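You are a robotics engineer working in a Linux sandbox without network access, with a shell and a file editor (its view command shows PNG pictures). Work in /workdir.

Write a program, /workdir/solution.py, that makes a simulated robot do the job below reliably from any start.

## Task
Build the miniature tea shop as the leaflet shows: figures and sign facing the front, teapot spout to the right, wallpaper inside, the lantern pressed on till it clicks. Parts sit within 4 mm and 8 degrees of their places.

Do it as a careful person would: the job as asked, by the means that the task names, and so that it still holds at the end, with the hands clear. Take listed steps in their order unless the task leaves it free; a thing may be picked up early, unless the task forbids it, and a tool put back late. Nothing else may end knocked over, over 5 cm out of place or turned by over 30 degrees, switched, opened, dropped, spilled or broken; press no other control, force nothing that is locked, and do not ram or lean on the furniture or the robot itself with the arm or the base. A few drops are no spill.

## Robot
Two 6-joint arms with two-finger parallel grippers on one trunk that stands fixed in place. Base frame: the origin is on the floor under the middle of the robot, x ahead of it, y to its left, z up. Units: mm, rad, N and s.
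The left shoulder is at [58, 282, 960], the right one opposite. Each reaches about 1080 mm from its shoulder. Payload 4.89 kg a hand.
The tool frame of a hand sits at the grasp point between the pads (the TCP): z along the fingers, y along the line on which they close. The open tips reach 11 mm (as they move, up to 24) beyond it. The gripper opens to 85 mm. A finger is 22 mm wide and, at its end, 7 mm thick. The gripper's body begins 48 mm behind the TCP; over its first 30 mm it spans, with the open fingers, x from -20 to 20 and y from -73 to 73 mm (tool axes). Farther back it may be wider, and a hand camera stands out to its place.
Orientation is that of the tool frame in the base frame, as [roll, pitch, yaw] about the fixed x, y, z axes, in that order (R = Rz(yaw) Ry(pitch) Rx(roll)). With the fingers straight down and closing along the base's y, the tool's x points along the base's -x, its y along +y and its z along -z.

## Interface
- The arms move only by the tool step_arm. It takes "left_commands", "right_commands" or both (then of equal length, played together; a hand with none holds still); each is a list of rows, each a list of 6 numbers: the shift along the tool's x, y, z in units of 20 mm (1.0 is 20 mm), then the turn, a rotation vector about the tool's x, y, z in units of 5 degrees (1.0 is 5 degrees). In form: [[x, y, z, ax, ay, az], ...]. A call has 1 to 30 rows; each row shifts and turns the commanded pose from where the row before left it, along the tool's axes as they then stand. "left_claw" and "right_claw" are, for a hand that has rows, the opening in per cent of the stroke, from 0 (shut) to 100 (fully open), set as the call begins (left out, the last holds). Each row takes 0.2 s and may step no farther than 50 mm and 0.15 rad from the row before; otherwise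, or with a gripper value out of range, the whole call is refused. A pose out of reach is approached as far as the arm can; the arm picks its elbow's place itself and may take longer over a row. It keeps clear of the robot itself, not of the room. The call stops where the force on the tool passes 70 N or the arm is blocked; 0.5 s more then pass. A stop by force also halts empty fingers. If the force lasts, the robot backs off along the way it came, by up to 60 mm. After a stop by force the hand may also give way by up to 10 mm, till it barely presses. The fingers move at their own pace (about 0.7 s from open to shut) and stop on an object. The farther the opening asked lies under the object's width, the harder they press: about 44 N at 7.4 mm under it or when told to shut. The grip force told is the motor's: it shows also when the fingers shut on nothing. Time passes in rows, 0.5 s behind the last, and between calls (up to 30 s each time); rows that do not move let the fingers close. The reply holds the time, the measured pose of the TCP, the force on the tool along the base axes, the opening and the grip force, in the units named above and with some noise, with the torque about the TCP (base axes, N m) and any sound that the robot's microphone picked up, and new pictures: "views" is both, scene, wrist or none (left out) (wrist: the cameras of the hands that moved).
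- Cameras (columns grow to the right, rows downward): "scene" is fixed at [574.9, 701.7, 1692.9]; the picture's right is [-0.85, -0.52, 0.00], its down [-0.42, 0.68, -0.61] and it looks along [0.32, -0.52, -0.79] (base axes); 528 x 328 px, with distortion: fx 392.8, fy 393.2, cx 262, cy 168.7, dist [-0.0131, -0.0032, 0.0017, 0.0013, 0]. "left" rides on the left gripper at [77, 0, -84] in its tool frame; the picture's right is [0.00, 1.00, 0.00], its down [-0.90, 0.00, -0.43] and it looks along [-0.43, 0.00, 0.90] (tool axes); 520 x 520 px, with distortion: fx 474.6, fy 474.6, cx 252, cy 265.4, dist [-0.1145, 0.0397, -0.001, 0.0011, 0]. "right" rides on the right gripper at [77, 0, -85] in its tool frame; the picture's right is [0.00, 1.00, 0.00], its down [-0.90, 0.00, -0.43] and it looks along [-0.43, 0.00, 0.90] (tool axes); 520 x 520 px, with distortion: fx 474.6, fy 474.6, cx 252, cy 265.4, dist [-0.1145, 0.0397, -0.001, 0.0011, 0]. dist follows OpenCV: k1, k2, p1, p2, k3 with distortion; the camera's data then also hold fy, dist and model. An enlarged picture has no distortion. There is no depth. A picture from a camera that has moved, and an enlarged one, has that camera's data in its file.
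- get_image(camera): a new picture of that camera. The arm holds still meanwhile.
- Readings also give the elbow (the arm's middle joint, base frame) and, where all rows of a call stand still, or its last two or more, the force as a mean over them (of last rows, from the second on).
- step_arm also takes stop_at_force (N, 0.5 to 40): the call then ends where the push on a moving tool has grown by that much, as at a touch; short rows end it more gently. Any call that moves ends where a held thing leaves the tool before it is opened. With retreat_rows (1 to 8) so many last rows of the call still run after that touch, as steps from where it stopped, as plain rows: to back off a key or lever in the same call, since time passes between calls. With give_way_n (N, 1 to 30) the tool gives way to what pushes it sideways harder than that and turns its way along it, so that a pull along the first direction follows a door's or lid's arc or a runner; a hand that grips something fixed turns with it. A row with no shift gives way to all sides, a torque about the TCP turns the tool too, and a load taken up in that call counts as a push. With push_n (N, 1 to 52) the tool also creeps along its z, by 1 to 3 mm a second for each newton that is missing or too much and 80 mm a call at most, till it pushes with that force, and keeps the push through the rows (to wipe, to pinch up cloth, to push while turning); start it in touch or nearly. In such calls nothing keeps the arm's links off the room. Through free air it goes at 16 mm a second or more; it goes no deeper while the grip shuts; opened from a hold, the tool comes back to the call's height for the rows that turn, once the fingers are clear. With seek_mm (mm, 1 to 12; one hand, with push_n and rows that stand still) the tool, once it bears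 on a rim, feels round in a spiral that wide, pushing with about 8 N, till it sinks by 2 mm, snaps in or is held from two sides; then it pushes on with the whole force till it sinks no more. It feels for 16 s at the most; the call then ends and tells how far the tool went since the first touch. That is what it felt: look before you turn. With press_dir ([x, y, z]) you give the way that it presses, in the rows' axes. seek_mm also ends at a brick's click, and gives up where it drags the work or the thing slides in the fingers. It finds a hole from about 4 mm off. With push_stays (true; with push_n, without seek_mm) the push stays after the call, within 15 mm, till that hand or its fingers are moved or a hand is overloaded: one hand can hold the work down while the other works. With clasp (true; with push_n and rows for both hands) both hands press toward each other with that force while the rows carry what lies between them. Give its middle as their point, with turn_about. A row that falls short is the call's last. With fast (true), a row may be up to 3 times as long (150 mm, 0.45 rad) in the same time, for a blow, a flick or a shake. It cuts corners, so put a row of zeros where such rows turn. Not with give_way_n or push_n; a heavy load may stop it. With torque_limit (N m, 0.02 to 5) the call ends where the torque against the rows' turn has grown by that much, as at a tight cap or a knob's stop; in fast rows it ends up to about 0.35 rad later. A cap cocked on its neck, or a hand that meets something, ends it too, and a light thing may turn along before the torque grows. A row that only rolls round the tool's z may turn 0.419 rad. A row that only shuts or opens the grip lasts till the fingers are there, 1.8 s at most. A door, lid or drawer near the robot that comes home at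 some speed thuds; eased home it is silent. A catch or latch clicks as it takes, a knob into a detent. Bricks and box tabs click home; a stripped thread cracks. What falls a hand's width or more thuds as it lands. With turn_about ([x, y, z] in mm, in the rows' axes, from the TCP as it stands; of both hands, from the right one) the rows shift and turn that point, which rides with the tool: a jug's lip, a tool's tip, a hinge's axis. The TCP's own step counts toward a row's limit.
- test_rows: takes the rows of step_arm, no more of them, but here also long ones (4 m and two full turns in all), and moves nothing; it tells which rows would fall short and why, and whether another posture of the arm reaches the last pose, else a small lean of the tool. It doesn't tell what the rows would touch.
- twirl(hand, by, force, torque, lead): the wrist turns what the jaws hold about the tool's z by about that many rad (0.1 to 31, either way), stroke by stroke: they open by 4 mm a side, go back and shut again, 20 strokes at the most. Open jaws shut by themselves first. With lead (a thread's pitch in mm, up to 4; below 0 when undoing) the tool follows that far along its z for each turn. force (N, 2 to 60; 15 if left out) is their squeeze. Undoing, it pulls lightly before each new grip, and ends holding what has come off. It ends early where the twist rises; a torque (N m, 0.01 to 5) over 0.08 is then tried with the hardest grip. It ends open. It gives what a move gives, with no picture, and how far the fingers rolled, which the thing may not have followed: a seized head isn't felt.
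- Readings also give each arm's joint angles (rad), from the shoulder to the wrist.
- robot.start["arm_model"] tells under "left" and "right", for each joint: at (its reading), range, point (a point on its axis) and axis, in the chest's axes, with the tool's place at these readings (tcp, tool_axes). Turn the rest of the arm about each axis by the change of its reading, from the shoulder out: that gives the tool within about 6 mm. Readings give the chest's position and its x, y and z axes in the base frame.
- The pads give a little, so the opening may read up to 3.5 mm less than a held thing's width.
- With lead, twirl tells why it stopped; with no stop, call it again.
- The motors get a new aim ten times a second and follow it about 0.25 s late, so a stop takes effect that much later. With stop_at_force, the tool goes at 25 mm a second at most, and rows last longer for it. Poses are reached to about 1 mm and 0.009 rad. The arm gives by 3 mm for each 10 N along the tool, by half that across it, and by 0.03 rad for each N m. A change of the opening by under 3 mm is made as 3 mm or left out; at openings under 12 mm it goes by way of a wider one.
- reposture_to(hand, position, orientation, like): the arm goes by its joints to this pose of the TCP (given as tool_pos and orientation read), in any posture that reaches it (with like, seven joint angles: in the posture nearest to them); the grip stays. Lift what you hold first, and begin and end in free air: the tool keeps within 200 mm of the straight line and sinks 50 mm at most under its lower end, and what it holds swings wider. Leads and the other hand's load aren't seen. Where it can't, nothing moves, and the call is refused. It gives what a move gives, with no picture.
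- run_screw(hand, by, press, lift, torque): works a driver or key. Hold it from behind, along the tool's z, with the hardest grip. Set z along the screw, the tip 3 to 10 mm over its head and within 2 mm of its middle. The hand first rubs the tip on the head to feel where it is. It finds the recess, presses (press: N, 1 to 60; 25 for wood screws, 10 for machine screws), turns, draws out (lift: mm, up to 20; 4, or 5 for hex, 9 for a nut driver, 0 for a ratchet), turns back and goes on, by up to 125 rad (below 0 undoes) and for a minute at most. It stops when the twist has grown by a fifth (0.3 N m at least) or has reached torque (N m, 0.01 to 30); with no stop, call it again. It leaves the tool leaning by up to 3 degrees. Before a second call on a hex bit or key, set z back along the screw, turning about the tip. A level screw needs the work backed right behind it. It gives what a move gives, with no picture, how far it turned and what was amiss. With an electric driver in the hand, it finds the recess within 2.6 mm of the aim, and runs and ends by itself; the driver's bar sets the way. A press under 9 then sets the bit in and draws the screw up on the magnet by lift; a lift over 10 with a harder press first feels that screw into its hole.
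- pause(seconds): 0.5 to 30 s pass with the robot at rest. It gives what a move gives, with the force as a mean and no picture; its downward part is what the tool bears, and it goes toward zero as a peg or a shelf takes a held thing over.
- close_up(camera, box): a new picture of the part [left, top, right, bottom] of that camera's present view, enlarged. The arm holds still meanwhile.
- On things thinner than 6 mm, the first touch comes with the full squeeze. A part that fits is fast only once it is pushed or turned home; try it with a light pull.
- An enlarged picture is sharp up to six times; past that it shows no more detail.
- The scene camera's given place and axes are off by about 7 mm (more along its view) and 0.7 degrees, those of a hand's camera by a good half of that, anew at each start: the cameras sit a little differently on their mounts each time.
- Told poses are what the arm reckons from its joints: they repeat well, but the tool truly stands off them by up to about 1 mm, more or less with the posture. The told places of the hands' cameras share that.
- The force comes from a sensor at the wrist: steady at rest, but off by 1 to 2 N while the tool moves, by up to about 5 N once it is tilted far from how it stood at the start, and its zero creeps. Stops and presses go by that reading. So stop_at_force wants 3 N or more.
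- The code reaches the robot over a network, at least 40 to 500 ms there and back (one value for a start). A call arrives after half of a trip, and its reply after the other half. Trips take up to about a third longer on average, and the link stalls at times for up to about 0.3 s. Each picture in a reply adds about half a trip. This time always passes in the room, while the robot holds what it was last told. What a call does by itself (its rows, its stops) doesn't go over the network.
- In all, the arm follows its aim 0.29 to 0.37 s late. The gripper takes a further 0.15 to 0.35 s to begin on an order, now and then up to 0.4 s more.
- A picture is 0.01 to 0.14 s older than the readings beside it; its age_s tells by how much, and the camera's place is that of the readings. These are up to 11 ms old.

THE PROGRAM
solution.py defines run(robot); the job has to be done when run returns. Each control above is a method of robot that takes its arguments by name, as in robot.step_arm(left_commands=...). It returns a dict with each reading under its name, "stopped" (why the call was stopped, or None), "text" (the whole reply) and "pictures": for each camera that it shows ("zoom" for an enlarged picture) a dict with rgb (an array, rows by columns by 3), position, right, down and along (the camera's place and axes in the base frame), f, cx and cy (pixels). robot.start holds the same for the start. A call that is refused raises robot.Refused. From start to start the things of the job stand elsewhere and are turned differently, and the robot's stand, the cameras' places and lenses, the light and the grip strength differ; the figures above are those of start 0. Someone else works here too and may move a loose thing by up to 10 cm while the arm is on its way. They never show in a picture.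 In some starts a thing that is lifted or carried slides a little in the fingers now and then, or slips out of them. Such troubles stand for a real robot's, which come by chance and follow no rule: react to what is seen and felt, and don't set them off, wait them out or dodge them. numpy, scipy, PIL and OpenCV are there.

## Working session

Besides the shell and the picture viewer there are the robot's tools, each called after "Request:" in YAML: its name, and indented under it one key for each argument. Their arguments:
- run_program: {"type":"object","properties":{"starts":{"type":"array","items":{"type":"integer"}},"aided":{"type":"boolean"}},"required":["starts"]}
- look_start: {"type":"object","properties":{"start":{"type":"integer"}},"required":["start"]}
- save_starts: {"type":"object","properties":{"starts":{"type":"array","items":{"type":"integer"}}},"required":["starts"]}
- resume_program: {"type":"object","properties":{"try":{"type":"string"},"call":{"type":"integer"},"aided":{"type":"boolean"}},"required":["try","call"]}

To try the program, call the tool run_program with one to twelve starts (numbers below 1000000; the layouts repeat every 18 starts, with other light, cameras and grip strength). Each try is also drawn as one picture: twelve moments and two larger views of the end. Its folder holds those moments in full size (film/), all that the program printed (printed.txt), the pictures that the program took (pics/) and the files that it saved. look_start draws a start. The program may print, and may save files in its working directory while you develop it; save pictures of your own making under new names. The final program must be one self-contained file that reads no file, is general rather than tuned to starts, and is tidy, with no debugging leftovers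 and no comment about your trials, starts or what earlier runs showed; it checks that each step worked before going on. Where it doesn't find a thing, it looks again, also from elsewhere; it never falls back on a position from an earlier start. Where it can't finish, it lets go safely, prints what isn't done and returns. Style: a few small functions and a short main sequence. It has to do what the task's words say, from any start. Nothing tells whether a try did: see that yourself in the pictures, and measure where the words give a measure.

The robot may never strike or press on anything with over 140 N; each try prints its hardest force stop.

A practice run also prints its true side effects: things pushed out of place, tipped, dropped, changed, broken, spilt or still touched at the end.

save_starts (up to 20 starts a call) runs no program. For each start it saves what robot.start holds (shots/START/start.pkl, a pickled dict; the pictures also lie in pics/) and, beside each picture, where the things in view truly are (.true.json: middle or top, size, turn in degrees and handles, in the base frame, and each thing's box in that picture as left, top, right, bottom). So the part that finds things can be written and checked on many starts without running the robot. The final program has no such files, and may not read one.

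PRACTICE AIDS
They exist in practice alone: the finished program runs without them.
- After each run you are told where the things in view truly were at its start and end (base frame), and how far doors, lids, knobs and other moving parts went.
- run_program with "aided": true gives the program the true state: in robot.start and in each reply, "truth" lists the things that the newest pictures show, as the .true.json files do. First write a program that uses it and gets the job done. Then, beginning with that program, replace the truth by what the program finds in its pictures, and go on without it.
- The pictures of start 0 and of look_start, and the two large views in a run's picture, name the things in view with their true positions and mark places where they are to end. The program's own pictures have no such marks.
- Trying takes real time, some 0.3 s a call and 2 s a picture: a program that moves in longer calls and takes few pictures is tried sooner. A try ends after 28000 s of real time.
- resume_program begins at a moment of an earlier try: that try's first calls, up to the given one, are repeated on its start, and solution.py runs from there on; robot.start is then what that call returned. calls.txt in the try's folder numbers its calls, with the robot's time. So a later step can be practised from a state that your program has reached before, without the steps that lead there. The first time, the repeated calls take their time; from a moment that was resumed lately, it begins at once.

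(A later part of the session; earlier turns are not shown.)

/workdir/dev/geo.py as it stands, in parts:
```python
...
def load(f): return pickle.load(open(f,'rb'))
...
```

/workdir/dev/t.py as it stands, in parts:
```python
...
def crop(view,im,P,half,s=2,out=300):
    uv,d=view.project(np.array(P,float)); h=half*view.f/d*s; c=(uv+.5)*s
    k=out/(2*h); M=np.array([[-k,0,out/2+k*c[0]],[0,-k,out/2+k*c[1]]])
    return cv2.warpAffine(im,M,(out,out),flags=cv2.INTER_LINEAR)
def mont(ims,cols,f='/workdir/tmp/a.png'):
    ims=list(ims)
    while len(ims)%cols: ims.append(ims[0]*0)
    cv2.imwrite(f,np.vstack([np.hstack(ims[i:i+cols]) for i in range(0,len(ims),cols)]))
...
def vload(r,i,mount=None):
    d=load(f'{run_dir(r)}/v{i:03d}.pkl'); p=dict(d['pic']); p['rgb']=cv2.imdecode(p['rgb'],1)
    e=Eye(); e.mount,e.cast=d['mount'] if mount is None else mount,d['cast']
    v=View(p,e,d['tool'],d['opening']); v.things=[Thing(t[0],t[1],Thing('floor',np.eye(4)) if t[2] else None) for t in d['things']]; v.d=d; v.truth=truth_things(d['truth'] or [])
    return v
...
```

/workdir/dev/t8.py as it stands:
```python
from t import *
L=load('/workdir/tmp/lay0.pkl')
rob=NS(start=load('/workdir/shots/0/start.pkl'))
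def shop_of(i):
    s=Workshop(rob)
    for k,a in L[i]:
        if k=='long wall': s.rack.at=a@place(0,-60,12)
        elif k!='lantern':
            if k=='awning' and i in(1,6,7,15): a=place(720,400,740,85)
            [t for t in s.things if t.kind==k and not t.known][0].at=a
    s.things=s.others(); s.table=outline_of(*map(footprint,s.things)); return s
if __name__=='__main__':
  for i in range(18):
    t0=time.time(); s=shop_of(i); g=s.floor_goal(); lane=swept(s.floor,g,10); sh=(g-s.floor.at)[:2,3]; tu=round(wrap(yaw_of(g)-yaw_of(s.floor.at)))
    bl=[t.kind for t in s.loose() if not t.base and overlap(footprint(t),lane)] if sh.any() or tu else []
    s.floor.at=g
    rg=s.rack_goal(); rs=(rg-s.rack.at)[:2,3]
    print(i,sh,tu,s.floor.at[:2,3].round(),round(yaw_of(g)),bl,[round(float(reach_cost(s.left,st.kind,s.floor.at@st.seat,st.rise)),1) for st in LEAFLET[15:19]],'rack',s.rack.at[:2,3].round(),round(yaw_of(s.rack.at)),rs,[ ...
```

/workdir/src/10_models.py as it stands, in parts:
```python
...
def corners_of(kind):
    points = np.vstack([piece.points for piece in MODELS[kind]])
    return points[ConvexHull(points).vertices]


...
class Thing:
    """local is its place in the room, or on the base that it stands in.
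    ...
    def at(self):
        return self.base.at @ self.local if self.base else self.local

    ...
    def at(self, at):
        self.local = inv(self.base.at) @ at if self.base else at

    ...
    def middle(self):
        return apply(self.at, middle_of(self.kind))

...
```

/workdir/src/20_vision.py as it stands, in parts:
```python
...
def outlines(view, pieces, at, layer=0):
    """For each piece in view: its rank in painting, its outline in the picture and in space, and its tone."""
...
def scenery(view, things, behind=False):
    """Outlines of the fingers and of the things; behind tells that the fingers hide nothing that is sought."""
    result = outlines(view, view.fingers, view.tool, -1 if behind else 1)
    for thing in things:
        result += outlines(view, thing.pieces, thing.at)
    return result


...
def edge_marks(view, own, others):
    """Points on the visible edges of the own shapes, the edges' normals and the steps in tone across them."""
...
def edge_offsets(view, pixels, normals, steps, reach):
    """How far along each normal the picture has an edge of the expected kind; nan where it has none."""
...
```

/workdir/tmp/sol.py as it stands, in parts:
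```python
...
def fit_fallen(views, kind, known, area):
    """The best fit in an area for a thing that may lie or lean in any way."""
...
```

```bash
cd /workdir && cat dev/t30.py dev/show.py dev/t34.py; cat dev/sum.py; ls dev; grep -n "^\[\(5[5-9]\|6[0-9]\|7[0-9]\|8[0-9]\)|" runs/026_start103/log.txt | cut -c1-260 | head -50
```

```text
from t import *
import t8
def shop_from(run,ck):
    s=Workshop(t8.rob); c=load(f'{run_dir(run)}/ck_{ck}.pkl')
    for t,(k,local,base) in zip(s.things,c['things']): t.local,t.base=local,None if base is None else s.things[base]
    s.fitted,s.table=[s.things[i] for i in c['fitted']],c['table']
    for a in s.arms: a.swing=max(a.swing,(s.table[:,1]*a.side).max()+225)
    return s
def eul(p): g=Rotation.from_matrix((p@DOWN)[:3,:3]).as_euler('xyz',degrees=True); return f'y{g[2]:.0f}t{-g[1]:.0f}r{g[0]:.0f}'
def rescue(s,th):
    if os.environ.get("NO"): return ""
    out=[];t0=time.time()
    for _ in range(6):
        if not th.fallen: break
        r=s.rescue_plan(th)
        if not r:
            try: a,p,sh=shoving_plan(s.arms,th,s.others(th))
            except Trouble: out.append('NONE'); break
            out.append(f'shove {a.name[0]} {eul(p)} {sh[:2,3].round()}'); th.local=sh@th.local; continue
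        p,st=r
        out.append(f'{p.arm.name[0]}w{p.width} c{p.cost:.1f} {eul(th.at@p.grip)}>{eul(p.goal@p.grip)} up{p.goal[2,:3].round().astype(int)}'+('R' if st else '')); out[-1]=out[-1].replace('-0','0').replace('r0','')
        th.local=p.goal
        if st and lean_of(p.goal)<1: th.base=s.rack; th.at=p.goal
    return ' | '.join(out)+f' {time.time()-t0:.0f}s'
if __name__=='__main__':
  r=np.random.default_rng(int(sys.argv[1])); done=[]
  for n in sys.argv[2:]:
    n=int(n)
    for att in (place(roll=90),place(pitch=90),place(pitch=180)):
        run=['021_start72','021_start79','021_start84','021_start89'][r.integers(4)]; s=shop_from(run,n); th=s.loose(STEPS[n].kind)[0]; th.lose(); T=Terrain(s.others())
        if th.kind in SUNK and att[2,2]<-.5 or att[2,2]<-.5 and th.kind in ROLLING+('bush','lamp post'): continue
        while 1:
            at=place(r.uniform(680,980),r.uniform(-300,400) if n<15 else r.uniform(0,450),TABLE,r.uniform(0,360))@resting(th.kind,att)
            if T.depths(at[None],cage(th.kind))[1,0]<1: break
        th.local=at; pickle.dump((run,n,at),open(f'/tmp/case_{sys.argv[1]}_{len(done)}.pkl','wb')); done.append(1); print(len(done)-1,th.kind,at[2,:3].round().astype(int),at[:2,3].round(),rescue(s,th),flush=True)
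from t import *
# show.py run cols scale i j k...  : pictures with the models as believed at the NEXT picture (i+ = next state)
r,cols,s=sys.argv[1],int(sys.argv[2]),float(sys.argv[3]); ims=[]
for a in sys.argv[4:]:
    v=vload(r,int(a.rstrip('+-'))); th=vload(r,int(a[:-1])+1).things if a[-1]=='+' else [] if a[-1]=='-' else v.things
    im=draw(v,th,behind=v.d['opening']<60,s=s)[::-1,::-1]; m=int(25*s)
    ims.append(label(im[m:-m,m:-m],f"{a} {v.d['hand']} {v.d['by'][0]}"))
mont(ims,cols)
from t30 import *
vs=[vload('023_start84',k) for k in range(60,68)]; th=[t for t in vload('023_start84',68).things if t.kind=='counter'][0]
f=fit_fallen(vs,'counter',vs[0].things,np.add.outer(th.middle[:2],(-60,60)),th.at); print(f.merit,f.count,f.at[2],Thing('counter',f.at).middle); th.local=f.at
mont([crop(v,draw(v,[th]),th.middle,75,out=370) for v in vs[4:]]+[crop(v,draw(v,[]),th.middle,75,out=370) for v in vs[4:]],4)
import sys,glob,re
# sum.py RUNPREFIX... : only the odd lines of the logs
def nums(s): return [float(x) for x in re.findall(r'-?\d+\.?\d*',s)]
for pre in sys.argv[1:]:
  for d in sorted(glob.glob(f'/workdir/runs/{pre}*')):
    print('==',d.split('/')[-1]); cur=''; seen=None
    for l in open(d+'/log.txt'):
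        l=re.sub(r' +',' ',l.rstrip()); l=re.sub(r'\.0\b','',l); l=re.sub(r'(\d)\.(?=[ \]])',r'\1',l); b=l.split('] ',1)[-1]; show=False
        if b.startswith(('install','slide','press_l')): cur=b.split('(')[0].replace('install ','')
        if 'TROUBLE' in b or b.startswith(('end;','take_stock','Traceback','MOVED','INJECTED','fallen?','hunted','rescue')) or 'Error' in b: show=True
        elif b.startswith('~'):
            if 'seek_mm' in b: show=True; l=l.split('~')[0]+'seek '+(re.search(r'touch: (\[.*?\])',b) or [0,'?'])[1]+b.split('):')[-1][:28]
            elif 'heard' in b: show=True; l=l.split('~')[0]+re.search(r'\{.*?\}',b)[0]+' '+b[b.index('heard'):][:40]
            elif 'stopped' in b and 'touch' not in b: show=True; l=l.split('~')[0]+b[b.index('stopped'):][:80]
        elif b.startswith('refit'):
            m=float(re.search(r' m(\d\.?\d*)',b)[1]); dd=nums(b.split(' d[')[1]); show=m<.22 or max(map(abs,dd[:2]))>2.2 or abs(dd[2])>3.5
        elif b.startswith('inspect'):
            n=nums(b); show='SLID' in b or n[6]<.6 or max(map(abs,n[:3]))>2.2 or 'aside' in b and max(map(abs,nums(b.split('aside')[1])[:6]))>1.6
        elif b.startswith('way'): n=nums(b); show=n[0]<.22 or max(map(abs,n[1:3]))>3.5 or abs(n[3])>5 or n[4]<3
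        elif b.startswith('sits'): show='False' in b
        elif b.startswith('placed'): n=nums(b.split('meant')[1]); show=len(n)==5 and (n.__setitem__(2,n[2]+3*('cake' in b)) or max(map(abs,n[:3]))>2.9 or abs(n[3])>3.5 or n[4]>1)
        elif b.startswith('lowered'): show='False' in b or abs(nums(b)[2])>1.9
        if show: print(f'{cur}:',l[:200])
build.sh
debug.py
dry.py
e1.py
e2.py
e3.py
e4.py
e5.py
ed.py
geo.py
lay.py
leaf.py
lg.sh
lib0.py
lib1.py
mont.py
pick.py
show.py
side.py
sum.py
t.py
t1.py
t10.py
t11.py
t12.py
t13.py
t14.py
t15.py
t16.py
t17.py
t18.py
t19.py
t2.py
t20.py
t21.py
t22.py
t23.py
t24.py
t25.py
t26.py
t27.py
t28.py
t29.py
t3.py
t30.py
t31.py
t32.py
t33.py
t34.py
t4.py
t5.py
t6.py
t7.py
t8.py
t9.py
trace.py
34:[59|204]     ~ left {'left_claw': 0.0} pos [862.8, 111.7, 787.5] F [-2.7, -0.9, -0.1] T [-0.14, 0.15, 0.0] open 8.0 
35:[63|215]  study floor(788.0,82.8,762.0,-85.2)
36:[65|219]     pic v021 left views_of
37:[65|219]   MOVED floor(788.0,82.8,762.0,-85.2) [68.  -5.8 -0.5  6.2  0. ]
38:[67|225]     pic v022 left views_of
39:[69|230]     pic v023 left views_of
40:[69|230]     way floor m0.30 [  18.1   10.4 -173.5] 3
41:[69|230]  !! TROUBLE the floor did not come along
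42:[70|237] take_stock
43:[72|244]    pic v024 right overview
44:[72|244]  MOVED floor(799.9,65.6,762.0,101.3) [ 56.1  11.4  -0.5 179.7   0. ]
45:[74|247]    pic v025 right overview
46:[77|255]    pic v026 right overview
47:[80|266]    pic v027 left overview
48:[82|270]    pic v028 left overview
49:[85|278]    pic v029 left overview
50:[85|278]    way floor m0.79 [ -0.4 -57.3 180. ] 6
51:[85|278] floor_goal = (786.2,91.4,762.0,-78.8)
52:[85|278] slide floor(856.2,76.4,762.0,-78.8) floor(856.2,76.4,762.0,-78.8) (786.2,91.4,762.0,-78.8)
53:[85|278]  study counter(937.5,-81.8,740.0,4.6)
54:[88|298]     pic v030 right views_of
```

```bash
cd /workdir && sed -n 22,34p runs/026_start103/log.txt | cut -c1-300; sed -n 55,90p runs/026_start103/log.txt | cut -c1-220; sed -n 55,66p runs/026_start103/calls.txt; cat dev/t.py dev/trace.py
```

```text
[45|138]   pic v017 right views_of
[47|142]   pic v018 right views_of
[49|148]   pic v019 right views_of
[49|148] learn_mount E [V,V,V,V,V,V,V] (857.3,111.5,762.0,-85.3) = (857.3,111.4,762.0,-85.3)
[49|148] checkpoint s
[49|148] mounts [-2.73, -0.13, -9.48, -0.18, 0.15, -0.08] [-2.95, -1.2, 0.01, -0.39, 0.12, -0.06]
[49|148] [floor(857.3,111.4,762.0,-85.3),rack(851.5,439.6,762.0,-74.3),urn(804.9,-209.2,740.0,0.0),cat(720.3,-172.2,740.0,-73.3),dresser(980.5,-301.6,740.0,123.4),counter(937.5,-81.6,740.0,4.4),cake(842.6,-432.5,740.0,0.0),teapot(863.5,-140.6,740.0,-96.0),stool(870.0,-350.3,740.0,0.0),table(1004.6,-
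[49|148] floor_goal = (787.3,81.4,762.0,-85.3)
[49|148] slide floor(857.3,111.4,762.0,-85.3) floor(857.3,111.4,762.0,-85.3) (787.3,81.4,762.0,-85.3)
[49|148]  seize floor(857.3,111.4,762.0,-85.3) Plan(0.0 left w8 yaw0 tilt0 x-0 ->(787.3,81.4,762.0,-85.3))
[53|195]     pic v020 left seize
[53|195]     refit floor(857.0,111.2,762.0,-85.4) m0.74 d[ 0.3 -0.3 -0.1]
[59|204]     ~ left {'left_claw': 0.0} pos [862.8, 111.7, 787.5] F [-2.7, -0.9, -0.1] T [-0.14, 0.15, 0.0] open 8.0 
[90|304]     pic v031 right views_of
[92|310]     pic v032 right views_of
[92|310]     way counter m0.75 [-0.2  0.1  0. ] 3
[92|310]  relay_plan counter(937.3,-81.7,740.0,4.6) = Plan(1.2 right w32 yaw0 tilt20 x28 ->(789.1,-325.6,740.0,90.0))
[92|310]  seize counter(937.3,-81.7,740.0,4.6) Plan(1.2 right w32 yaw0 tilt20 x28 ->(789.1,-325.6,740.0,90.0))
[94|318]     pic v033 right seize
[94|318]     refit counter(937.8,-81.9,740.0,4.6) m0.66 d[ 0.4 -0.2 -0. ]
[100|327]     ~ right {'right_claw': 0.0} pos [966.5, -79.6, 782.1] F [-0.6, -1.0, -0.3] T [0.13, -0.08, -0.01] open 32.0 
[101|327]    pic v034 right take
[106|338]    ~ right {'right_claw': 0.0} pos [788.4, -296.6, 882.3] F [1.0, 0.1, -0.5] T [0.01, 0.13, 0.05] open 0.0 
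[106|338]  INJECTED DROP counter (788.4,-296.6,882.3,-90.1)
[110|343]  !! TROUBLE the right hand was stopped on its way (injected drop)
[111|348] take_stock
[113|355]    pic v035 right overview
[113|355]  MOVED urn(805.2,-209.1,740.0,0.0) [-10.2  20.1   0.    0.    0. ]
[115|359]    pic v036 right overview
[118|367]    pic v037 right overview
[121|378]    pic v038 left overview
[123|382]    pic v039 left overview
[126|390]    pic v040 left overview
[126|390]    way floor m0.79 [-0.2 -0.2  0. ] 6
[126|390]    refit urn(805.2,-209.1,740.0,0.0) m0.01 d[0. 0. 0.] FAILED
[126|390]    refit lantern(852.1,-301.9,740.0,0.0) m0.00 d[0. 0. 0.] FAILED
[126|390]  hunt counter [ 788.4 -325.1  860.5]
[126|390]  checkpoint h126
[129|407]    pic v041 right views_of
[131|412]    pic v042 right views_of
[133|418]    pic v043 right views_of
[135|421]    pic v044 right views_of
[135|421]    fallen? counter m0.23 n431 [ 862.1 -298.1  751.6] up [-0.  -5.  -8.6] lean 150 true [ 0.6 -1.2  0.5  0.2 86. ] 4 5s
[138|437]    pic v045 right views_of
[140|442]    pic v046 right views_of
[142|448]    pic v047 right views_of
[144|451]    pic v048 right views_of
[144|451]    fallen? counter m0.19 n875 [ 862.1 -297.7  752. ] up [ 0.   4.9 -8.7] lean 151 true [ 0.5 -1.5  0.2  0.1 86. ] 8 8s
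[144|451]    hunted counterNone None 
55 198.4 s step_arm
56 199.6 s step_arm
57 200.7 s step_arm
58 201.8 s step_arm
59 203.8 s step_arm
60 210.5 s step_arm
61 212.2 s step_arm
62 213.8 s step_arm
63 215.1 s step_arm
64 219.3 s step_arm
65 219.3 s get_image
66 224.8 s step_arm
import sys, pickle, glob, time
from types import SimpleNamespace as NS
src=''.join(open(f).read() for f in sorted(glob.glob('/workdir/src/*.py')))
import os, tempfile; _d=tempfile.mkdtemp(); open(_d+'/sol.py','w').write(src); sys.path.insert(0,_d)
import sol
from sol import *
np.set_printoptions(suppress=True,precision=2,linewidth=200)
def load(f): return pickle.load(open(f,'rb'))
def toolof(r,h):
    a=np.degrees(r[h+'_orientation']); return place(*r[h+'_tool_pos'],a[2],a[1],a[0])
def oldview(f,eye=None):
    p=load(f); h=p['hand']; return View(p,eye or Eye(),toolof(p['reading'],h),p['reading'][h+'_opening'])
KIND={'shop floor':'floor','tea urn':'urn','cat figure':'cat','frog figure':'frog','rabbit figure':'rabbit','long wall':'long wall','short wall':'short wall','striped awning':'awning','shop sign':'sign','slotted wall block':'rack'}
def truth_things(truth):
    out=[]
    for t in truth:
        k=t['name'].replace('miniature ','').replace('small ',''); k=KIND.get(k,k)
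        if k not in MODELS: continue
        z=762 if k in('floor','rack') else t['foot_top_z'][0]
        out.append(Thing(k,place(*t['centre'][:2],z,t['yaw'])))
    return out
def draw(view,things,behind=False,colour=(0,255,255),im=None,s=2):
    if im is None: im=cv2.resize(np.clip(view.rgb,0,255).astype(np.uint8)[...,::-1],None,fx=s,fy=s,interpolation=cv2.INTER_CUBIC)
    for t in things:
        own=outlines(view,t.pieces,t.at)
        if not own: continue
        oth=scenery(view,[o for o in things if o is not t],behind)
        for p in edge_marks(view,own,oth)[1]:
            cv2.circle(im,tuple(int(round(v)) for v in (p+.5)*s-.5),0,colour,-1)
    return im
def crop(view,im,P,half,s=2,out=300):
    uv,d=view.project(np.array(P,float)); h=half*view.f/d*s; c=(uv+.5)*s
    k=out/(2*h); M=np.array([[-k,0,out/2+k*c[0]],[0,-k,out/2+k*c[1]]])
    return cv2.warpAffine(im,M,(out,out),flags=cv2.INTER_LINEAR)
def mont(ims,cols,f='/workdir/tmp/a.png'):
    ims=list(ims)
    while len(ims)%cols: ims.append(ims[0]*0)
    cv2.imwrite(f,np.vstack([np.hstack(ims[i:i+cols]) for i in range(0,len(ims),cols)]))
def run_dir(r): return sorted(glob.glob(f'/workdir/runs/{r}*'))[0]
def vload(r,i,mount=None):
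    d=load(f'{run_dir(r)}/v{i:03d}.pkl'); p=dict(d['pic']); p['rgb']=cv2.imdecode(p['rgb'],1)
    e=Eye(); e.mount,e.cast=d['mount'] if mount is None else mount,d['cast']
    v=View(p,e,d['tool'],d['opening']); v.things=[Thing(t[0],t[1],Thing('floor',np.eye(4)) if t[2] else None) for t in d['things']]; v.d=d; v.truth=truth_things(d['truth'] or [])
    return v
def label(im,s):
    im=np.ascontiguousarray(im); cv2.putText(im,s,(3,14),0,.5,(0,255,255),1); return im

TRACE = 'install slide study seize take_stock press_lantern relay_plan= floor_goal= rack_goal= learn_mount='
```

```bash
cd /workdir && for d in runs/01[89]* runs/02[0-2]* runs/026*; do echo "$d: $(grep -c MOVED $d/log.txt) $(grep -m2 'MOVED\|TROUBLE\|INJECTED DROP' $d/log.txt | cut -c1-110 | tr -s ' ' | tr '\n' ';')"; done; cat runs/02[16]*/log.txt | grep 'inspect floor' | sed 's/.*\] \(0\.[0-9]*\) .*/\1/' | sort -n | awk '{a[NR]=$1} END{print NR, a[1],a[2],a[5],a[int(NR*.05)],a[int(NR*.25)],a[int(NR*.5)],a[NR]}'
```

```text
runs/018_start38: 0 [468|950] !! TROUBLE there is no grip that brings the short wall to its seat;[485|999] !! TROUBLE there is no grip that brings the short wall to its seat;
runs/018_start41: 0 
runs/018_start50: 0 
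runs/019_start54: 18 [402|928] !! TROUBLE the frog does not sit right;[662|1504] MOVED floor(758.8,147.8,762.0,-101.4) [ 34.2 -25.8 -0.5 15.4 0. ];
runs/019_start56: 2 [62|197] !! TROUBLE the fingers did not close on the floor;[66|212] MOVED floor(820.1,46.2,762.0,-30.0) [-37.1 37.8 -0.5 0. 0. ];
runs/019_start57: 0 
runs/019_start64: 0 [172|499] !! TROUBLE the fingers did not close on the cake;
runs/020_start72: 0 [196|539] !! TROUBLE the floor is not where it was;[242|681] !! TROUBLE the floor is not where it was;
runs/020_start74: 0 
runs/020_start75: 0 
runs/020_start78: 0 [704|1817] !! TROUBLE the left hand did not get through;
runs/020_start81: 0 
runs/020_start82: 0 [141|472] !! TROUBLE the floor does not show well enough to check the camera;[163|537] !! TROUBLE the floor does not show well enough to check the camera;
runs/021_start72: 0 [215|597] !! TROUBLE the fingers did not close on the counter;[758|1888] !! TROUBLE the sign slipped out of the fingers;
runs/021_start73: 2 [215|550] !! TROUBLE the counter slipped out of the fingers;[256|670] MOVED counter(760.9,-41.1,762.0,-87.0) [ 0.1 -9.9 6. 1. 7. ];
runs/021_start76: 0 [651|1670] !! TROUBLE the left hand was stopped on its way (stopped in row 8 (left hand): the held thing left;[669|1734] !! TROUBLE the short wall is not where it was;
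runs/021_start77: 0 [262|731] !! TROUBLE the right hand was stopped on its way (stopped in row 9 (right hand): the held thing lef;[315|925] !! TROUBLE the counter is not where it was;
runs/021_start79: 0 [162|430] !! TROUBLE the cat is not where it was;
runs/021_start82: 0 [615|1535] !! TROUBLE the floor is not where it was;[665|1678] !! TROUBLE the floor is not where it was;
runs/021_start84: 0 [574|1438] !! TROUBLE the long wall slipped out of the fingers;[595|1505] !! TROUBLE something is in the way to the long wall;
runs/021_start89: 0 
runs/022_start76: 0 [752|1670] !! TROUBLE the left hand was stopped on its way (stopped in row 8 (left hand): the held thing left;
runs/026_start101: 0 
runs/026_start103: 4 [65|219] MOVED floor(788.0,82.8,762.0,-85.2) [68. -5.8 -0.5 6.2 0. ];[69|230] !! TROUBLE the floor did not come along;
runs/026_start104: 2 [368|930] INJECTED DROP rabbit (795.4,-76.3,914.3,-110.9);[372|936] !! TROUBLE the right hand was stopped on its way (injected drop);
runs/026_start105: 3 [106|328] !! TROUBLE something is in the way to the urn;[262|720] INJECTED DROP counter (877.1,-10.6,889.4,-123.0);
runs/026_start106: 3 [181|489] INJECTED DROP counter (761.5,-246.1,898.4,-109.8);[185|494] !! TROUBLE the right hand was stopped on its way (injected drop);
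runs/026_start96: 1 [200|563] INJECTED DROP counter (849.7,-87.1,899.7,28.7);[204|569] !! TROUBLE the right hand was stopped on its way (injected drop);
runs/026_start98: 1 [239|684] INJECTED DROP cake (900.3,-33.9,868.5,58.1);[243|690] !! TROUBLE the right hand was stopped on its way (injected drop);
runs/026_start99: 2 [244|618] INJECTED DROP counter (746.5,-305.8,882.0,-154.7);[248|624] !! TROUBLE the right hand was stopped on its way (injected drop);
260 [165|463] [186|538] [234|657] 0.74 0.87 0.93 0.99
```

```bash
cd /workdir && cat runs/02[016]*/log.txt | grep 'inspect floor' | python3 -c "
import sys,re
v=sorted(float(re.search(r'\] (\d\.\d\d)',l.split('inspect')[1])[1]) for l in sys.stdin); print(len(v),v[:25],v[len(v)//2])"; cat runs/02[016]*/log.txt | grep 'inspect awning' | python3 -c "
import sys,re
v=sorted(float(re.search(r'\] (\d\.\d\d)',l.split('inspect')[1])[1]) for l in sys.stdin); print(len(v),v[:25],v[len(v)//2])"; grep -n -B6 -A6 'floor is not where it was' runs/021_start82/log.txt | cut -c1-200 | head -40; grep -B3 -A3 'cat is not where' runs/021_start79/log.txt | cut -c1-200; ls runs/026_start103 | grep -v pkl; cat runs/026_start103/printed.txt
```

```text
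343 [0.65, 0.66, 0.66, 0.71, 0.72, 0.73, 0.73, 0.73, 0.74, 0.74, 0.75, 0.75, 0.75, 0.75, 0.75, 0.76, 0.76, 0.76, 0.77, 0.77, 0.78, 0.78, 0.79, 0.79, 0.79] 0.93
10 [0.95, 0.95, 0.96, 0.98, 0.98, 0.98, 0.99, 0.99, 0.99, 0.99] 0.98
387-[602|1506]    pic v140 right views_of
388-[604|1509]    pic v141 right views_of
389-[606|1517]    inspect rack [ 0.5 -0.1 -0.3 -0.   0.1  0. ] 0.99 aside [-0.1 -1.1 -1.1 -0.2 -0.   0.2] [0.91, 0.84] [0.68] true None
390-[611|1525]    ~ left {'stop_at_force': 6} pos [871.0, 442.6, 891.9] F [-0.3, 1.1, 1.8] T [-0.02, -0.1, -0.08] open 7.9 stopped in row 8 (left hand): touch
391-[612|1530]    ~ left {'push_n': 10, 'seek_mm': 4} pos [872.0, 442.7, 881.8] F [-0.7, 1.1, 2.4] T [0.02, -0.14, -0.01] open 7.9 the left tool went since the first touch: [0.9, 0.0, -10.2] | stopped
392-[612|1530]    lowered short wall True [ 1.1 -0.7 -1.  -0.7 -0.3 -1.3]
393:[615|1535]  !! TROUBLE the floor is not where it was
394-[616|1540] take_stock
395-[618|1547]    pic v142 right overview
396-[620|1550]    pic v143 right overview
397-[623|1559]    pic v144 right overview
398-[626|1570]    pic v145 left overview
399-[628|1574]    pic v146 left overview
--
413-[655|1652]    pic v154 right views_of
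414-[657|1655]    pic v155 right views_of
415-[659|1663]    inspect rack [ 0.2  0.2 -0.5 -0.   0.1 -0. ] 0.99 aside [ 0.2 -0.8 -1.7 -0.1 -0.1  0.3] [0.94, 0.84] [0.7] true None
416-[661|1668]    ~ left {'stop_at_force': 6} pos [871.3, 441.2, 893.1] F [-0.9, 1.1, 2.1] T [-0.05, -0.09, -0.16] open 7.9 stopped in row 8 (left hand): touch
417-[662|1674]    ~ left {'push_n': 10, 'seek_mm': 4} pos [871.9, 442.6, 881.9] F [-0.5, 1.0, 2.5] T [-0.02, -0.1, 0.0] open 7.9 the left tool went since the first touch: [0.3, 1.5, -10.8] | stopped i
418-[662|1674]    lowered short wall True [-0.4 -1.  -1.4 -0.5 -0.2 -1.4]
419:[665|1678]  !! TROUBLE the floor is not where it was
420-[666|1684] take_stock
421-[668|1691]    pic v156 right overview
422-[670|1694]    pic v157 right overview
423-[673|1703]    pic v158 right overview
424-[676|1714]    pic v159 left overview
425-[678|1718]    pic v160 left overview
[158|414]  seize cat(668.3,-149.3,740.0,-71.3) Plan(0.0 left w36 yaw90 tilt0 x-0 ->(789.8,78.0,762.0,-88.1))
[162|430]     pic v040 left seize
[162|430]     refit cat(668.3,-149.3,740.0,-71.3) m0.00 d[0. 0. 0.] FAILED
[162|430]   !! TROUBLE the cat is not where it was
[164|439] take_stock
[166|446]    pic v041 right overview
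[168|450]    pic v042 right overview
calls.txt
film.png
log.txt
printed.txt
solution.py
Mishap: the floor did not come along.
Mishap: the right hand was stopped on its way (injected drop).
Mishap: the left hand was stopped on its way (injected drop).
Mishap: there is no way to get at the short wall.
```

```bash
cd /workdir && grep -h -n "hunt \|fallen?\|hunted" runs/026_start98/log.txt | cut -c1-170 | tr -s ' ' | head -24; for r in 96 99 103 104 105 106; do echo $r; grep -h "fallen?" runs/026_start$r/log.txt | cut -c1-170 | tr -s ' ' | awk '{print $1,$3,$4,$5,$6,$7}' | tr '\n' ';' | cut -c1-900; echo; done
```

```text
158:[260|744] hunt cake [902.9 -29.8 852.4]
164:[269|778] fallen? cake m0.47 n205 [970.3 -54.2 752.6] up [-0.3 -0.1 10. ] lean 2 true [ 0.7 -1.8 -3.4 -0. 0. ] 4 5s
169:[278|813] fallen? cake m0.41 n597 [970.8 -54.7 751.9] up [ 0.1 0.1 10. ] lean 1 true [ 0.3 -1.3 -2.8 0. 0. ] 8 9s
170:[278|813] hunted cake(970.6,-54.7,740.0,133.1) None 
504:[786|2113] hunt awning [753. 222.3 915. ]
510:[794|2142] fallen? awning m0.42 n2256 [749.2 251.5 758.6] up [ 0.9 -0. 10. ] lean 5 true None 4 6s
515:[803|2174] fallen? awning m0.43 n4815 [749.2 251.5 758.5] up [-1. 0. 10.] lean 5 true None 8 12s
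516:[803|2174] hunted awning(749.7,251.5,753.4,-176.9) None fallen
574:[899|2427] hunt sign [822.7 214.4 930.9]
580:[907|2456] fallen? sign m0.20 n176 [789.4 304.6 747.9] up [ 0.1 10. -0.2] lean 91 true None 4 4s
585:[916|2487] fallen? sign m0.15 n404 [787.5 306.4 743.8] up [-0.1 10. -0. ] lean 90 true None 8 6s
586:[916|2487] hunted signNone None 
587:[916|2487] fallen? sign m0.19 n138 [787. 306.2 739.4] up [ 0.3 10. -0.3] lean 92 true None 6 4s
588:[916|2487] hunt sign [787. 306.2 739.4]
594:[925|2526] fallen? sign m0.21 n260 [787.6 306.5 743.3] up [-0. 10. 0.1] lean 90 true None 4 5s
599:[934|2559] fallen? sign m0.16 n498 [787.2 306.3 743.1] up [-0.2 10. 0.1] lean 90 true None 8 7s
600:[934|2559] hunted signNone None 
626:[985|2750] fallen? sign m0.18 n140 [787.1 306. 739.5] up [ 0.3 10. -0.3] lean 92 true None 6 5s
627:[985|2750] hunt sign [787.1 306. 739.5]
633:[993|2783] fallen? sign m0.19 n240 [787.5 306.6 743.4] up [-0.1 10. -0. ] lean 90 true None 4 5s
638:[1002|2815] fallen? sign m0.16 n502 [787.4 306.4 743.5] up [-0.1 10. -0.1] lean 91 true None 8 6s
639:[1002|2815] hunted signNone None 
665:[1053|3005] fallen? sign m0.21 n148 [787. 306.6 740.4] up [ 0.1 10. -0.3] lean 92 true None 6 5s
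666:[1053|3005] hunt sign [787. 306.6 740.4]
96
[229|653] counter m0.23 n502 [823.2 -99.;[238|686] counter m0.29 n1323 [824.7 -99.2;[272|791] counter m0.32 n513 [ 655.9;[281|823] counter m0.30 n1153 [ 656.;[789|2110] short wall m0.30 n402 [903.3;[798|2141] short wall m0.30 n887 [903.3;[834|2242] short wall m0.23 n487 [920.7;[843|2273] short wall m0.24 n1126 [920.7;[882|2384] short wall m0.36 n639 [920.;[891|2415] short wall m0.36 n1469 [920.1;

99
[273|701] counter m0.31 n576 [ 712.6;[282|734] counter m0.28 n1321 [ 712.5;[312|816] counter m0.34 n546 [ 734.3;[321|847] counter m0.33 n1264 [ 734.2;[804|1962] short wall m0.36 n933 [868.3;[813|1993] short wall m0.37 n2133 [868.;[853|2098] short wall m0.23 n412 [941.2;[862|2129] short wall m0.23 n902 [941.;[898|2225] short wall m0.24 n419 [942.;[907|2256] short wall m0.22 n874 [941.8;[945|2357] short wall m0.30 n503 [951.9;[954|2388] short wall m0.24 n954 [943.4;[1035|2624] short wall m0.29 n516 [944.3;[1044|2655] short wall m0.25 n993 [944.2;[1126|2898] short wall m0.31 n534 [952.4;[1135|2929] short wall m0.25 n1010 [943.9;[1218|3172] short wall m0.33 n556 [953.2;[1227|3203] short wall m0.26 n1015 [953.2;[1252|3287] short wall m0.22 n378 [953.2;[1261|3318] short wall m0.21 n855 [944.7;[1299|3414] short wall m0.16 n325 [944.8;[1308|3444] short wall m0.20 n948 [944.5;[1325|3502] short wa

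103
[135|421] counter m0.23 n431 [ 862.1;[144|451] counter m0.19 n875 [ 862.1;[144|451] counter m0.20 n284 [ 864.4;[153|489] counter m0.22 n442 [ 859.5;[162|519] counter m0.27 n1350 [ 863.6;[304|877] counter m0.31 n427 [ 817.5;[313|907] counter m0.30 n974 [ 817.7;[755|1914] short wall m0.30 n412 [770.7;[764|1942] short wall m0.27 n929 [770.8;[777|1990] short wall m0.28 n466 [772.;[786|2018] short wall m0.28 n1042 [772.5;[811|2100] short wall m0.29 n470 [772.5;[820|2128] short wall m0.28 n1001 [772.7;[833|2176] short wall m0.30 n497 [762.5;[842|2204] short wall m0.28 n1038 [762.7;[884|2309] short wall m0.34 n678 [897.6;[893|2340] short wall m0.34 n1729 [897.7;

104
[397|1014] rabbit m0.38 n463 [ 960.3;[406|1046] rabbit m0.38 n1248 [ 960.4;[787|1949] sign m0.09 n308 [732.3 61.;[787|1949] sign m0.14 n69 [784.4 -27.7;[796|1987] sign m0.13 n207 [784.4 -24.6;[846|2158] sign m0.13 n48 [672.4 -65.6;[855|2194] sign m0.08 n78 [671.8 -63.5;[906|2365] sign m0.17 n64 [788.2 -9.;[915|2401] sign m0.13 n187 [781.4 -3.7;

105
[291|807] counter m0.33 n586 [ 944.7;[300|839] counter m0.28 n1345 [ 945.1;[329|917] counter m0.31 n418 [ 719.;[338|949] counter m0.30 n929 [ 718.9;[759|1961] short wall m0.37 n582 [785.4;[768|1992] short wall m0.37 n1386 [785.3;

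106
[210|569] counter m0.22 n397 [ 819.7;[219|599] counter m0.22 n993 [ 816.8;[244|668] counter m0.31 n439 [ 814.1;[253|698] counter m0.30 n983 [ 814.1;[721|1756] short wall m0.28 n425 [841.4;[730|1784] short wall m0.29 n1004 [841.2;[757|1868] short wall m0.26 n440 [841.2;[766|1897] short wall m0.27 n998 [841.2;[793|1982] short wall m0.25 n427 [841.2;[802|2010] short wall m0.26 n977 [841.1;
```

```bash
cd /workdir/dev && cat > t35.py <<'EOF'
# collect hunts of the 02x runs: (run, call, kind, view ids, pose found at the end) -> tmp/hunts.pkl
from t30 import *
import re
out=[]
for d in sorted(glob.glob('/workdir/runs/02[3-9]*'))+sorted(glob.glob('/workdir/runs/03*')):
    run=d.split('/')[-1]; L=open(d+'/log.txt').read().split('\n'); last=None
    for i,l in enumerate(L):
        m=re.search(r'\[(\d+)\|.*\] +hunt ([a-z ]+) \[(.*)\]',l)
        if not m: continue
        j=next((k for k in range(i,len(L)) if 'hunted' in L[k]),None)
        if j is None: continue
        ids=[int(x) for x in re.findall(r'pic v(\d+)',' '.join(L[i:j]))]
        fl=[x for x in L[i:j] if 'fallen?' in x]
        if not fl: continue
        ref=np.array(re.search(r'\[([^]|]*)\] up',fl[-1])[1].split(),float)
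        if last is not None and np.abs(ref-last).max()<2: continue
        last=ref; out.append(dict(run=run,call=int(m[1]),kind=m[2],clue=np.array(m[3].split(),float),ids=ids,ref=ref,m=[re.search(r' m(\d\S+) n',x)[1] for x in fl]))
        print(len(out)-1,run,m[1],m[2],ids[0],len(ids),ref.round(),out[-1]['m'])
pickle.dump(out,open('/workdir/tmp/hunts.pkl','wb'))
EOF
python t35.py
```

```text
0 023_start79 165 counter 44 8 [768.  96. 783.] ['0.35', '0.35']
1 023_start79 286 short wall 77 8 [758. 275. 784.] ['0.38', '0.36']
2 023_start84 146 counter 41 8 [ 974. -150.  759.] ['0.46', '0.45']
3 023_start84 206 counter 60 8 [ 826. -148.  755.] ['0.22', '0.29']
4 023_start84 249 counter 70 8 [ 524. -262.  794.] ['0.08', '0.02']
5 024_start89 636 short wall 8 8 [796. 288. 763.] ['0.37', '0.36']
6 024_start89 674 short wall 18 8 [ 660. -124.  744.] ['0.35', '0.36']
7 024_start89 726 short wall 31 8 [964. 453. 818.] ['0.38', '0.38']
8 024_start89 776 short wall 47 8 [979. 526. 766.] ['0.35', '0.36']
9 025_start79 742 sign 8 8 [828. 285. 766.] ['0.36', '0.37']
10 025_start79 785 sign 21 8 [876. 472. 796.] ['0.38', '0.36']
11 025_start79 831 sign 34 8 [876. 471. 772.] ['0.33', '0.32']
12 025_start79 883 sign 50 8 [828. 370. 765.] ['0.41', '0.40']
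13 025_start79 929 sign 63 8 [706. 751. 741.] ['0.05', '0.05']
14 025_start79 963 sign 77 21 [ 685. -678.  766.] ['0.04', '0.06', '0.05']
15 025_start79 1018 sign 98 8 [ 918. -638.  756.] ['0.19', '0.19']
16 026_start103 126 counter 41 8 [ 862. -298.  752.] ['0.23', '0.19']
17 026_start103 144 counter 49 8 [ 864. -300.  756.] ['0.22', '0.27']
18 026_start103 296 counter 85 8 [ 818. -252.  796.] ['0.31', '0.30']
19 026_start103 747 short wall 191 8 [771. 251. 762.] ['0.30', '0.27']
20 026_start103 768 short wall 199 8 [772. 260. 761.] ['0.28', '0.28']
21 026_start103 824 short wall 221 8 [763. 262. 760.] ['0.30', '0.28']
22 026_start103 875 short wall 234 8 [898. 516. 818.] ['0.34', '0.34']
23 026_start104 388 rabbit 100 8 [ 960. -165.  759.] ['0.38', '0.38']
24 026_start104 778 sign 193 4 [732.  61. 892.] ['0.09']
25 026_start104 787 sign 197 4 [784. -25. 866.] ['0.13']
26 026_start104 846 sign 223 4 [672. -64. 757.] ['0.08']
27 026_start104 906 sign 249 4 [781.  -4. 865.] ['0.13']
28 026_start105 282 counter 77 8 [ 945. -106.  754.] ['0.33', '0.28']
29 026_start105 321 counter 87 8 [ 719. -153.  796.] ['0.31', '0.30']
30 026_start105 751 short wall 190 8 [785. 347. 761.] ['0.37', '0.37']
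31 026_start106 201 counter 57 8 [ 817. -303.  748.] ['0.22', '0.22']
32 026_start106 236 counter 67 8 [ 814. -283.  796.] ['0.31', '0.30']
33 026_start106 713 short wall 177 8 [841. 267. 780.] ['0.28', '0.29']
34 026_start96 220 counter 60 8 [825. -99. 754.] ['0.23', '0.29']
35 026_start96 263 counter 70 8 [ 656. -156.  796.] ['0.32', '0.30']
36 026_start96 781 short wall 185 8 [903. 287. 796.] ['0.30', '0.30']
37 026_start96 826 short wall 198 8 [921. 456. 784.] ['0.23', '0.24']
38 026_start96 873 short wall 211 8 [920. 457. 818.] ['0.36', '0.36']
39 026_start98 260 cake 68 8 [971. -55. 752.] ['0.47', '0.41']
40 026_start98 786 awning 194 8 [749. 252. 758.] ['0.42', '0.43']
41 026_start98 899 sign 224 8 [788. 306. 744.] ['0.20', '0.15']
42 026_start99 264 counter 66 8 [ 712. -335.  755.] ['0.31', '0.28']
43 026_start99 304 counter 76 8 [ 734. -534.  797.] ['0.34', '0.33']
44 026_start99 796 short wall 191 8 [868. 198. 795.] ['0.36', '0.37']
45 026_start99 844 short wall 204 8 [941. 372. 784.] ['0.23', '0.23']
46 026_start99 889 short wall 217 8 [942. 377. 784.] ['0.24', '0.22']
47 026_start99 936 short wall 230 8 [943. 374. 785.] ['0.30', '0.24']
48 026_start99 1117 short wall 274 8 [944. 369. 784.] ['0.31', '0.25']
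49 026_start99 1209 short wall 296 8 [953. 372. 785.] ['0.33', '0.26']
50 026_start99 1244 short wall 310 8 [945. 372. 784.] ['0.22', '0.21']
```

```bash
cd /workdir/dev && cat > t36.py <<'EOF'
# t36.py [show] i j ... : redo hunts offline (two stages); 'show' draws the close views with found (green) / missed (red) edge marks
from t30 import *
H=load('/workdir/tmp/hunts.pkl')
def redo(h):
    vs=[vload(h['run'],k) for k in h['ids'][:8]]; known=vs[0].things
    f1=fit_fallen(vs[:4],h['kind'],known,np.add.outer(h['clue'][:2],(-160,160)))
    f2=fit_fallen(vs,h['kind'],known,np.add.outer(Thing(h['kind'],f1.at).middle[:2],(-60,60)),f1.at)
    return vs,known,f1,f2
def marks(v,known,pieces,at,s=2):
    im=cv2.resize(np.clip(v.rgb,0,255).astype(np.uint8)[...,::-1],None,fx=s,fy=s,interpolation=cv2.INTER_CUBIC)
    own=outlines(v,[p for p in pieces if not p.vague],at)
    if not own: return im
    P,px,n,st=edge_marks(v,own,scenery(v,known))
    if not len(P): return im
    o=edge_offsets(v,px,n,st,2)
    for p,k in zip(px,o): cv2.circle(im,tuple(int(round(x)) for x in (p+.5)*s-.5),1,(0,255,0) if abs(k)<1.2 else (0,0,255),-1)
    return im
if __name__=='__main__':
    show=sys.argv[1]=='show'; ims=[]
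    for i in sys.argv[1+show:]:
        h=H[int(i)]; t0=time.time(); vs,known,f1,f2=redo(h); th=Thing(h['kind'],f2.at)
        print(i,h['kind'],f'{f1.merit:.2f} {f2.merit:.2f} n{f2.count}',h['m'][:2],(th.middle-h['ref']).round(1),'up',f2.at[2,:3].round(2),f'{time.time()-t0:.0f}s',flush=True)
        pickle.dump(f2.at,open(f'/workdir/tmp/hunt_{i}.pkl','wb'))
        if show: ims+=[crop(v,marks(v,known,th.pieces,th.at),th.middle,np.linalg.norm(np.ptp(corners_of(h['kind']),axis=0))*.58,out=370) for v in vs[-4:]]
    if show: mont(ims,4)
EOF
python t36.py show 41 45 16 31
```

```text
41 sign 0.19 0.16 n416 ['0.20', '0.15'] [-0.1  0.  -0.1] up [-0.01  1.   -0.  ] 23s
45 short wall 0.24 0.22 n898 ['0.23', '0.23'] [-0. -0. -0.] up [-1.   -0.01  0.  ] 26s
16 counter 0.23 0.19 n874 ['0.23', '0.19'] [-0.1 -0.  -0. ] up [ 0.    0.49 -0.87] 24s
31 counter 0.21 0.21 n949 ['0.22', '0.22'] [ 0.1 -0.   0.1] up [ 0.    0.08 -1.  ] 26s
```

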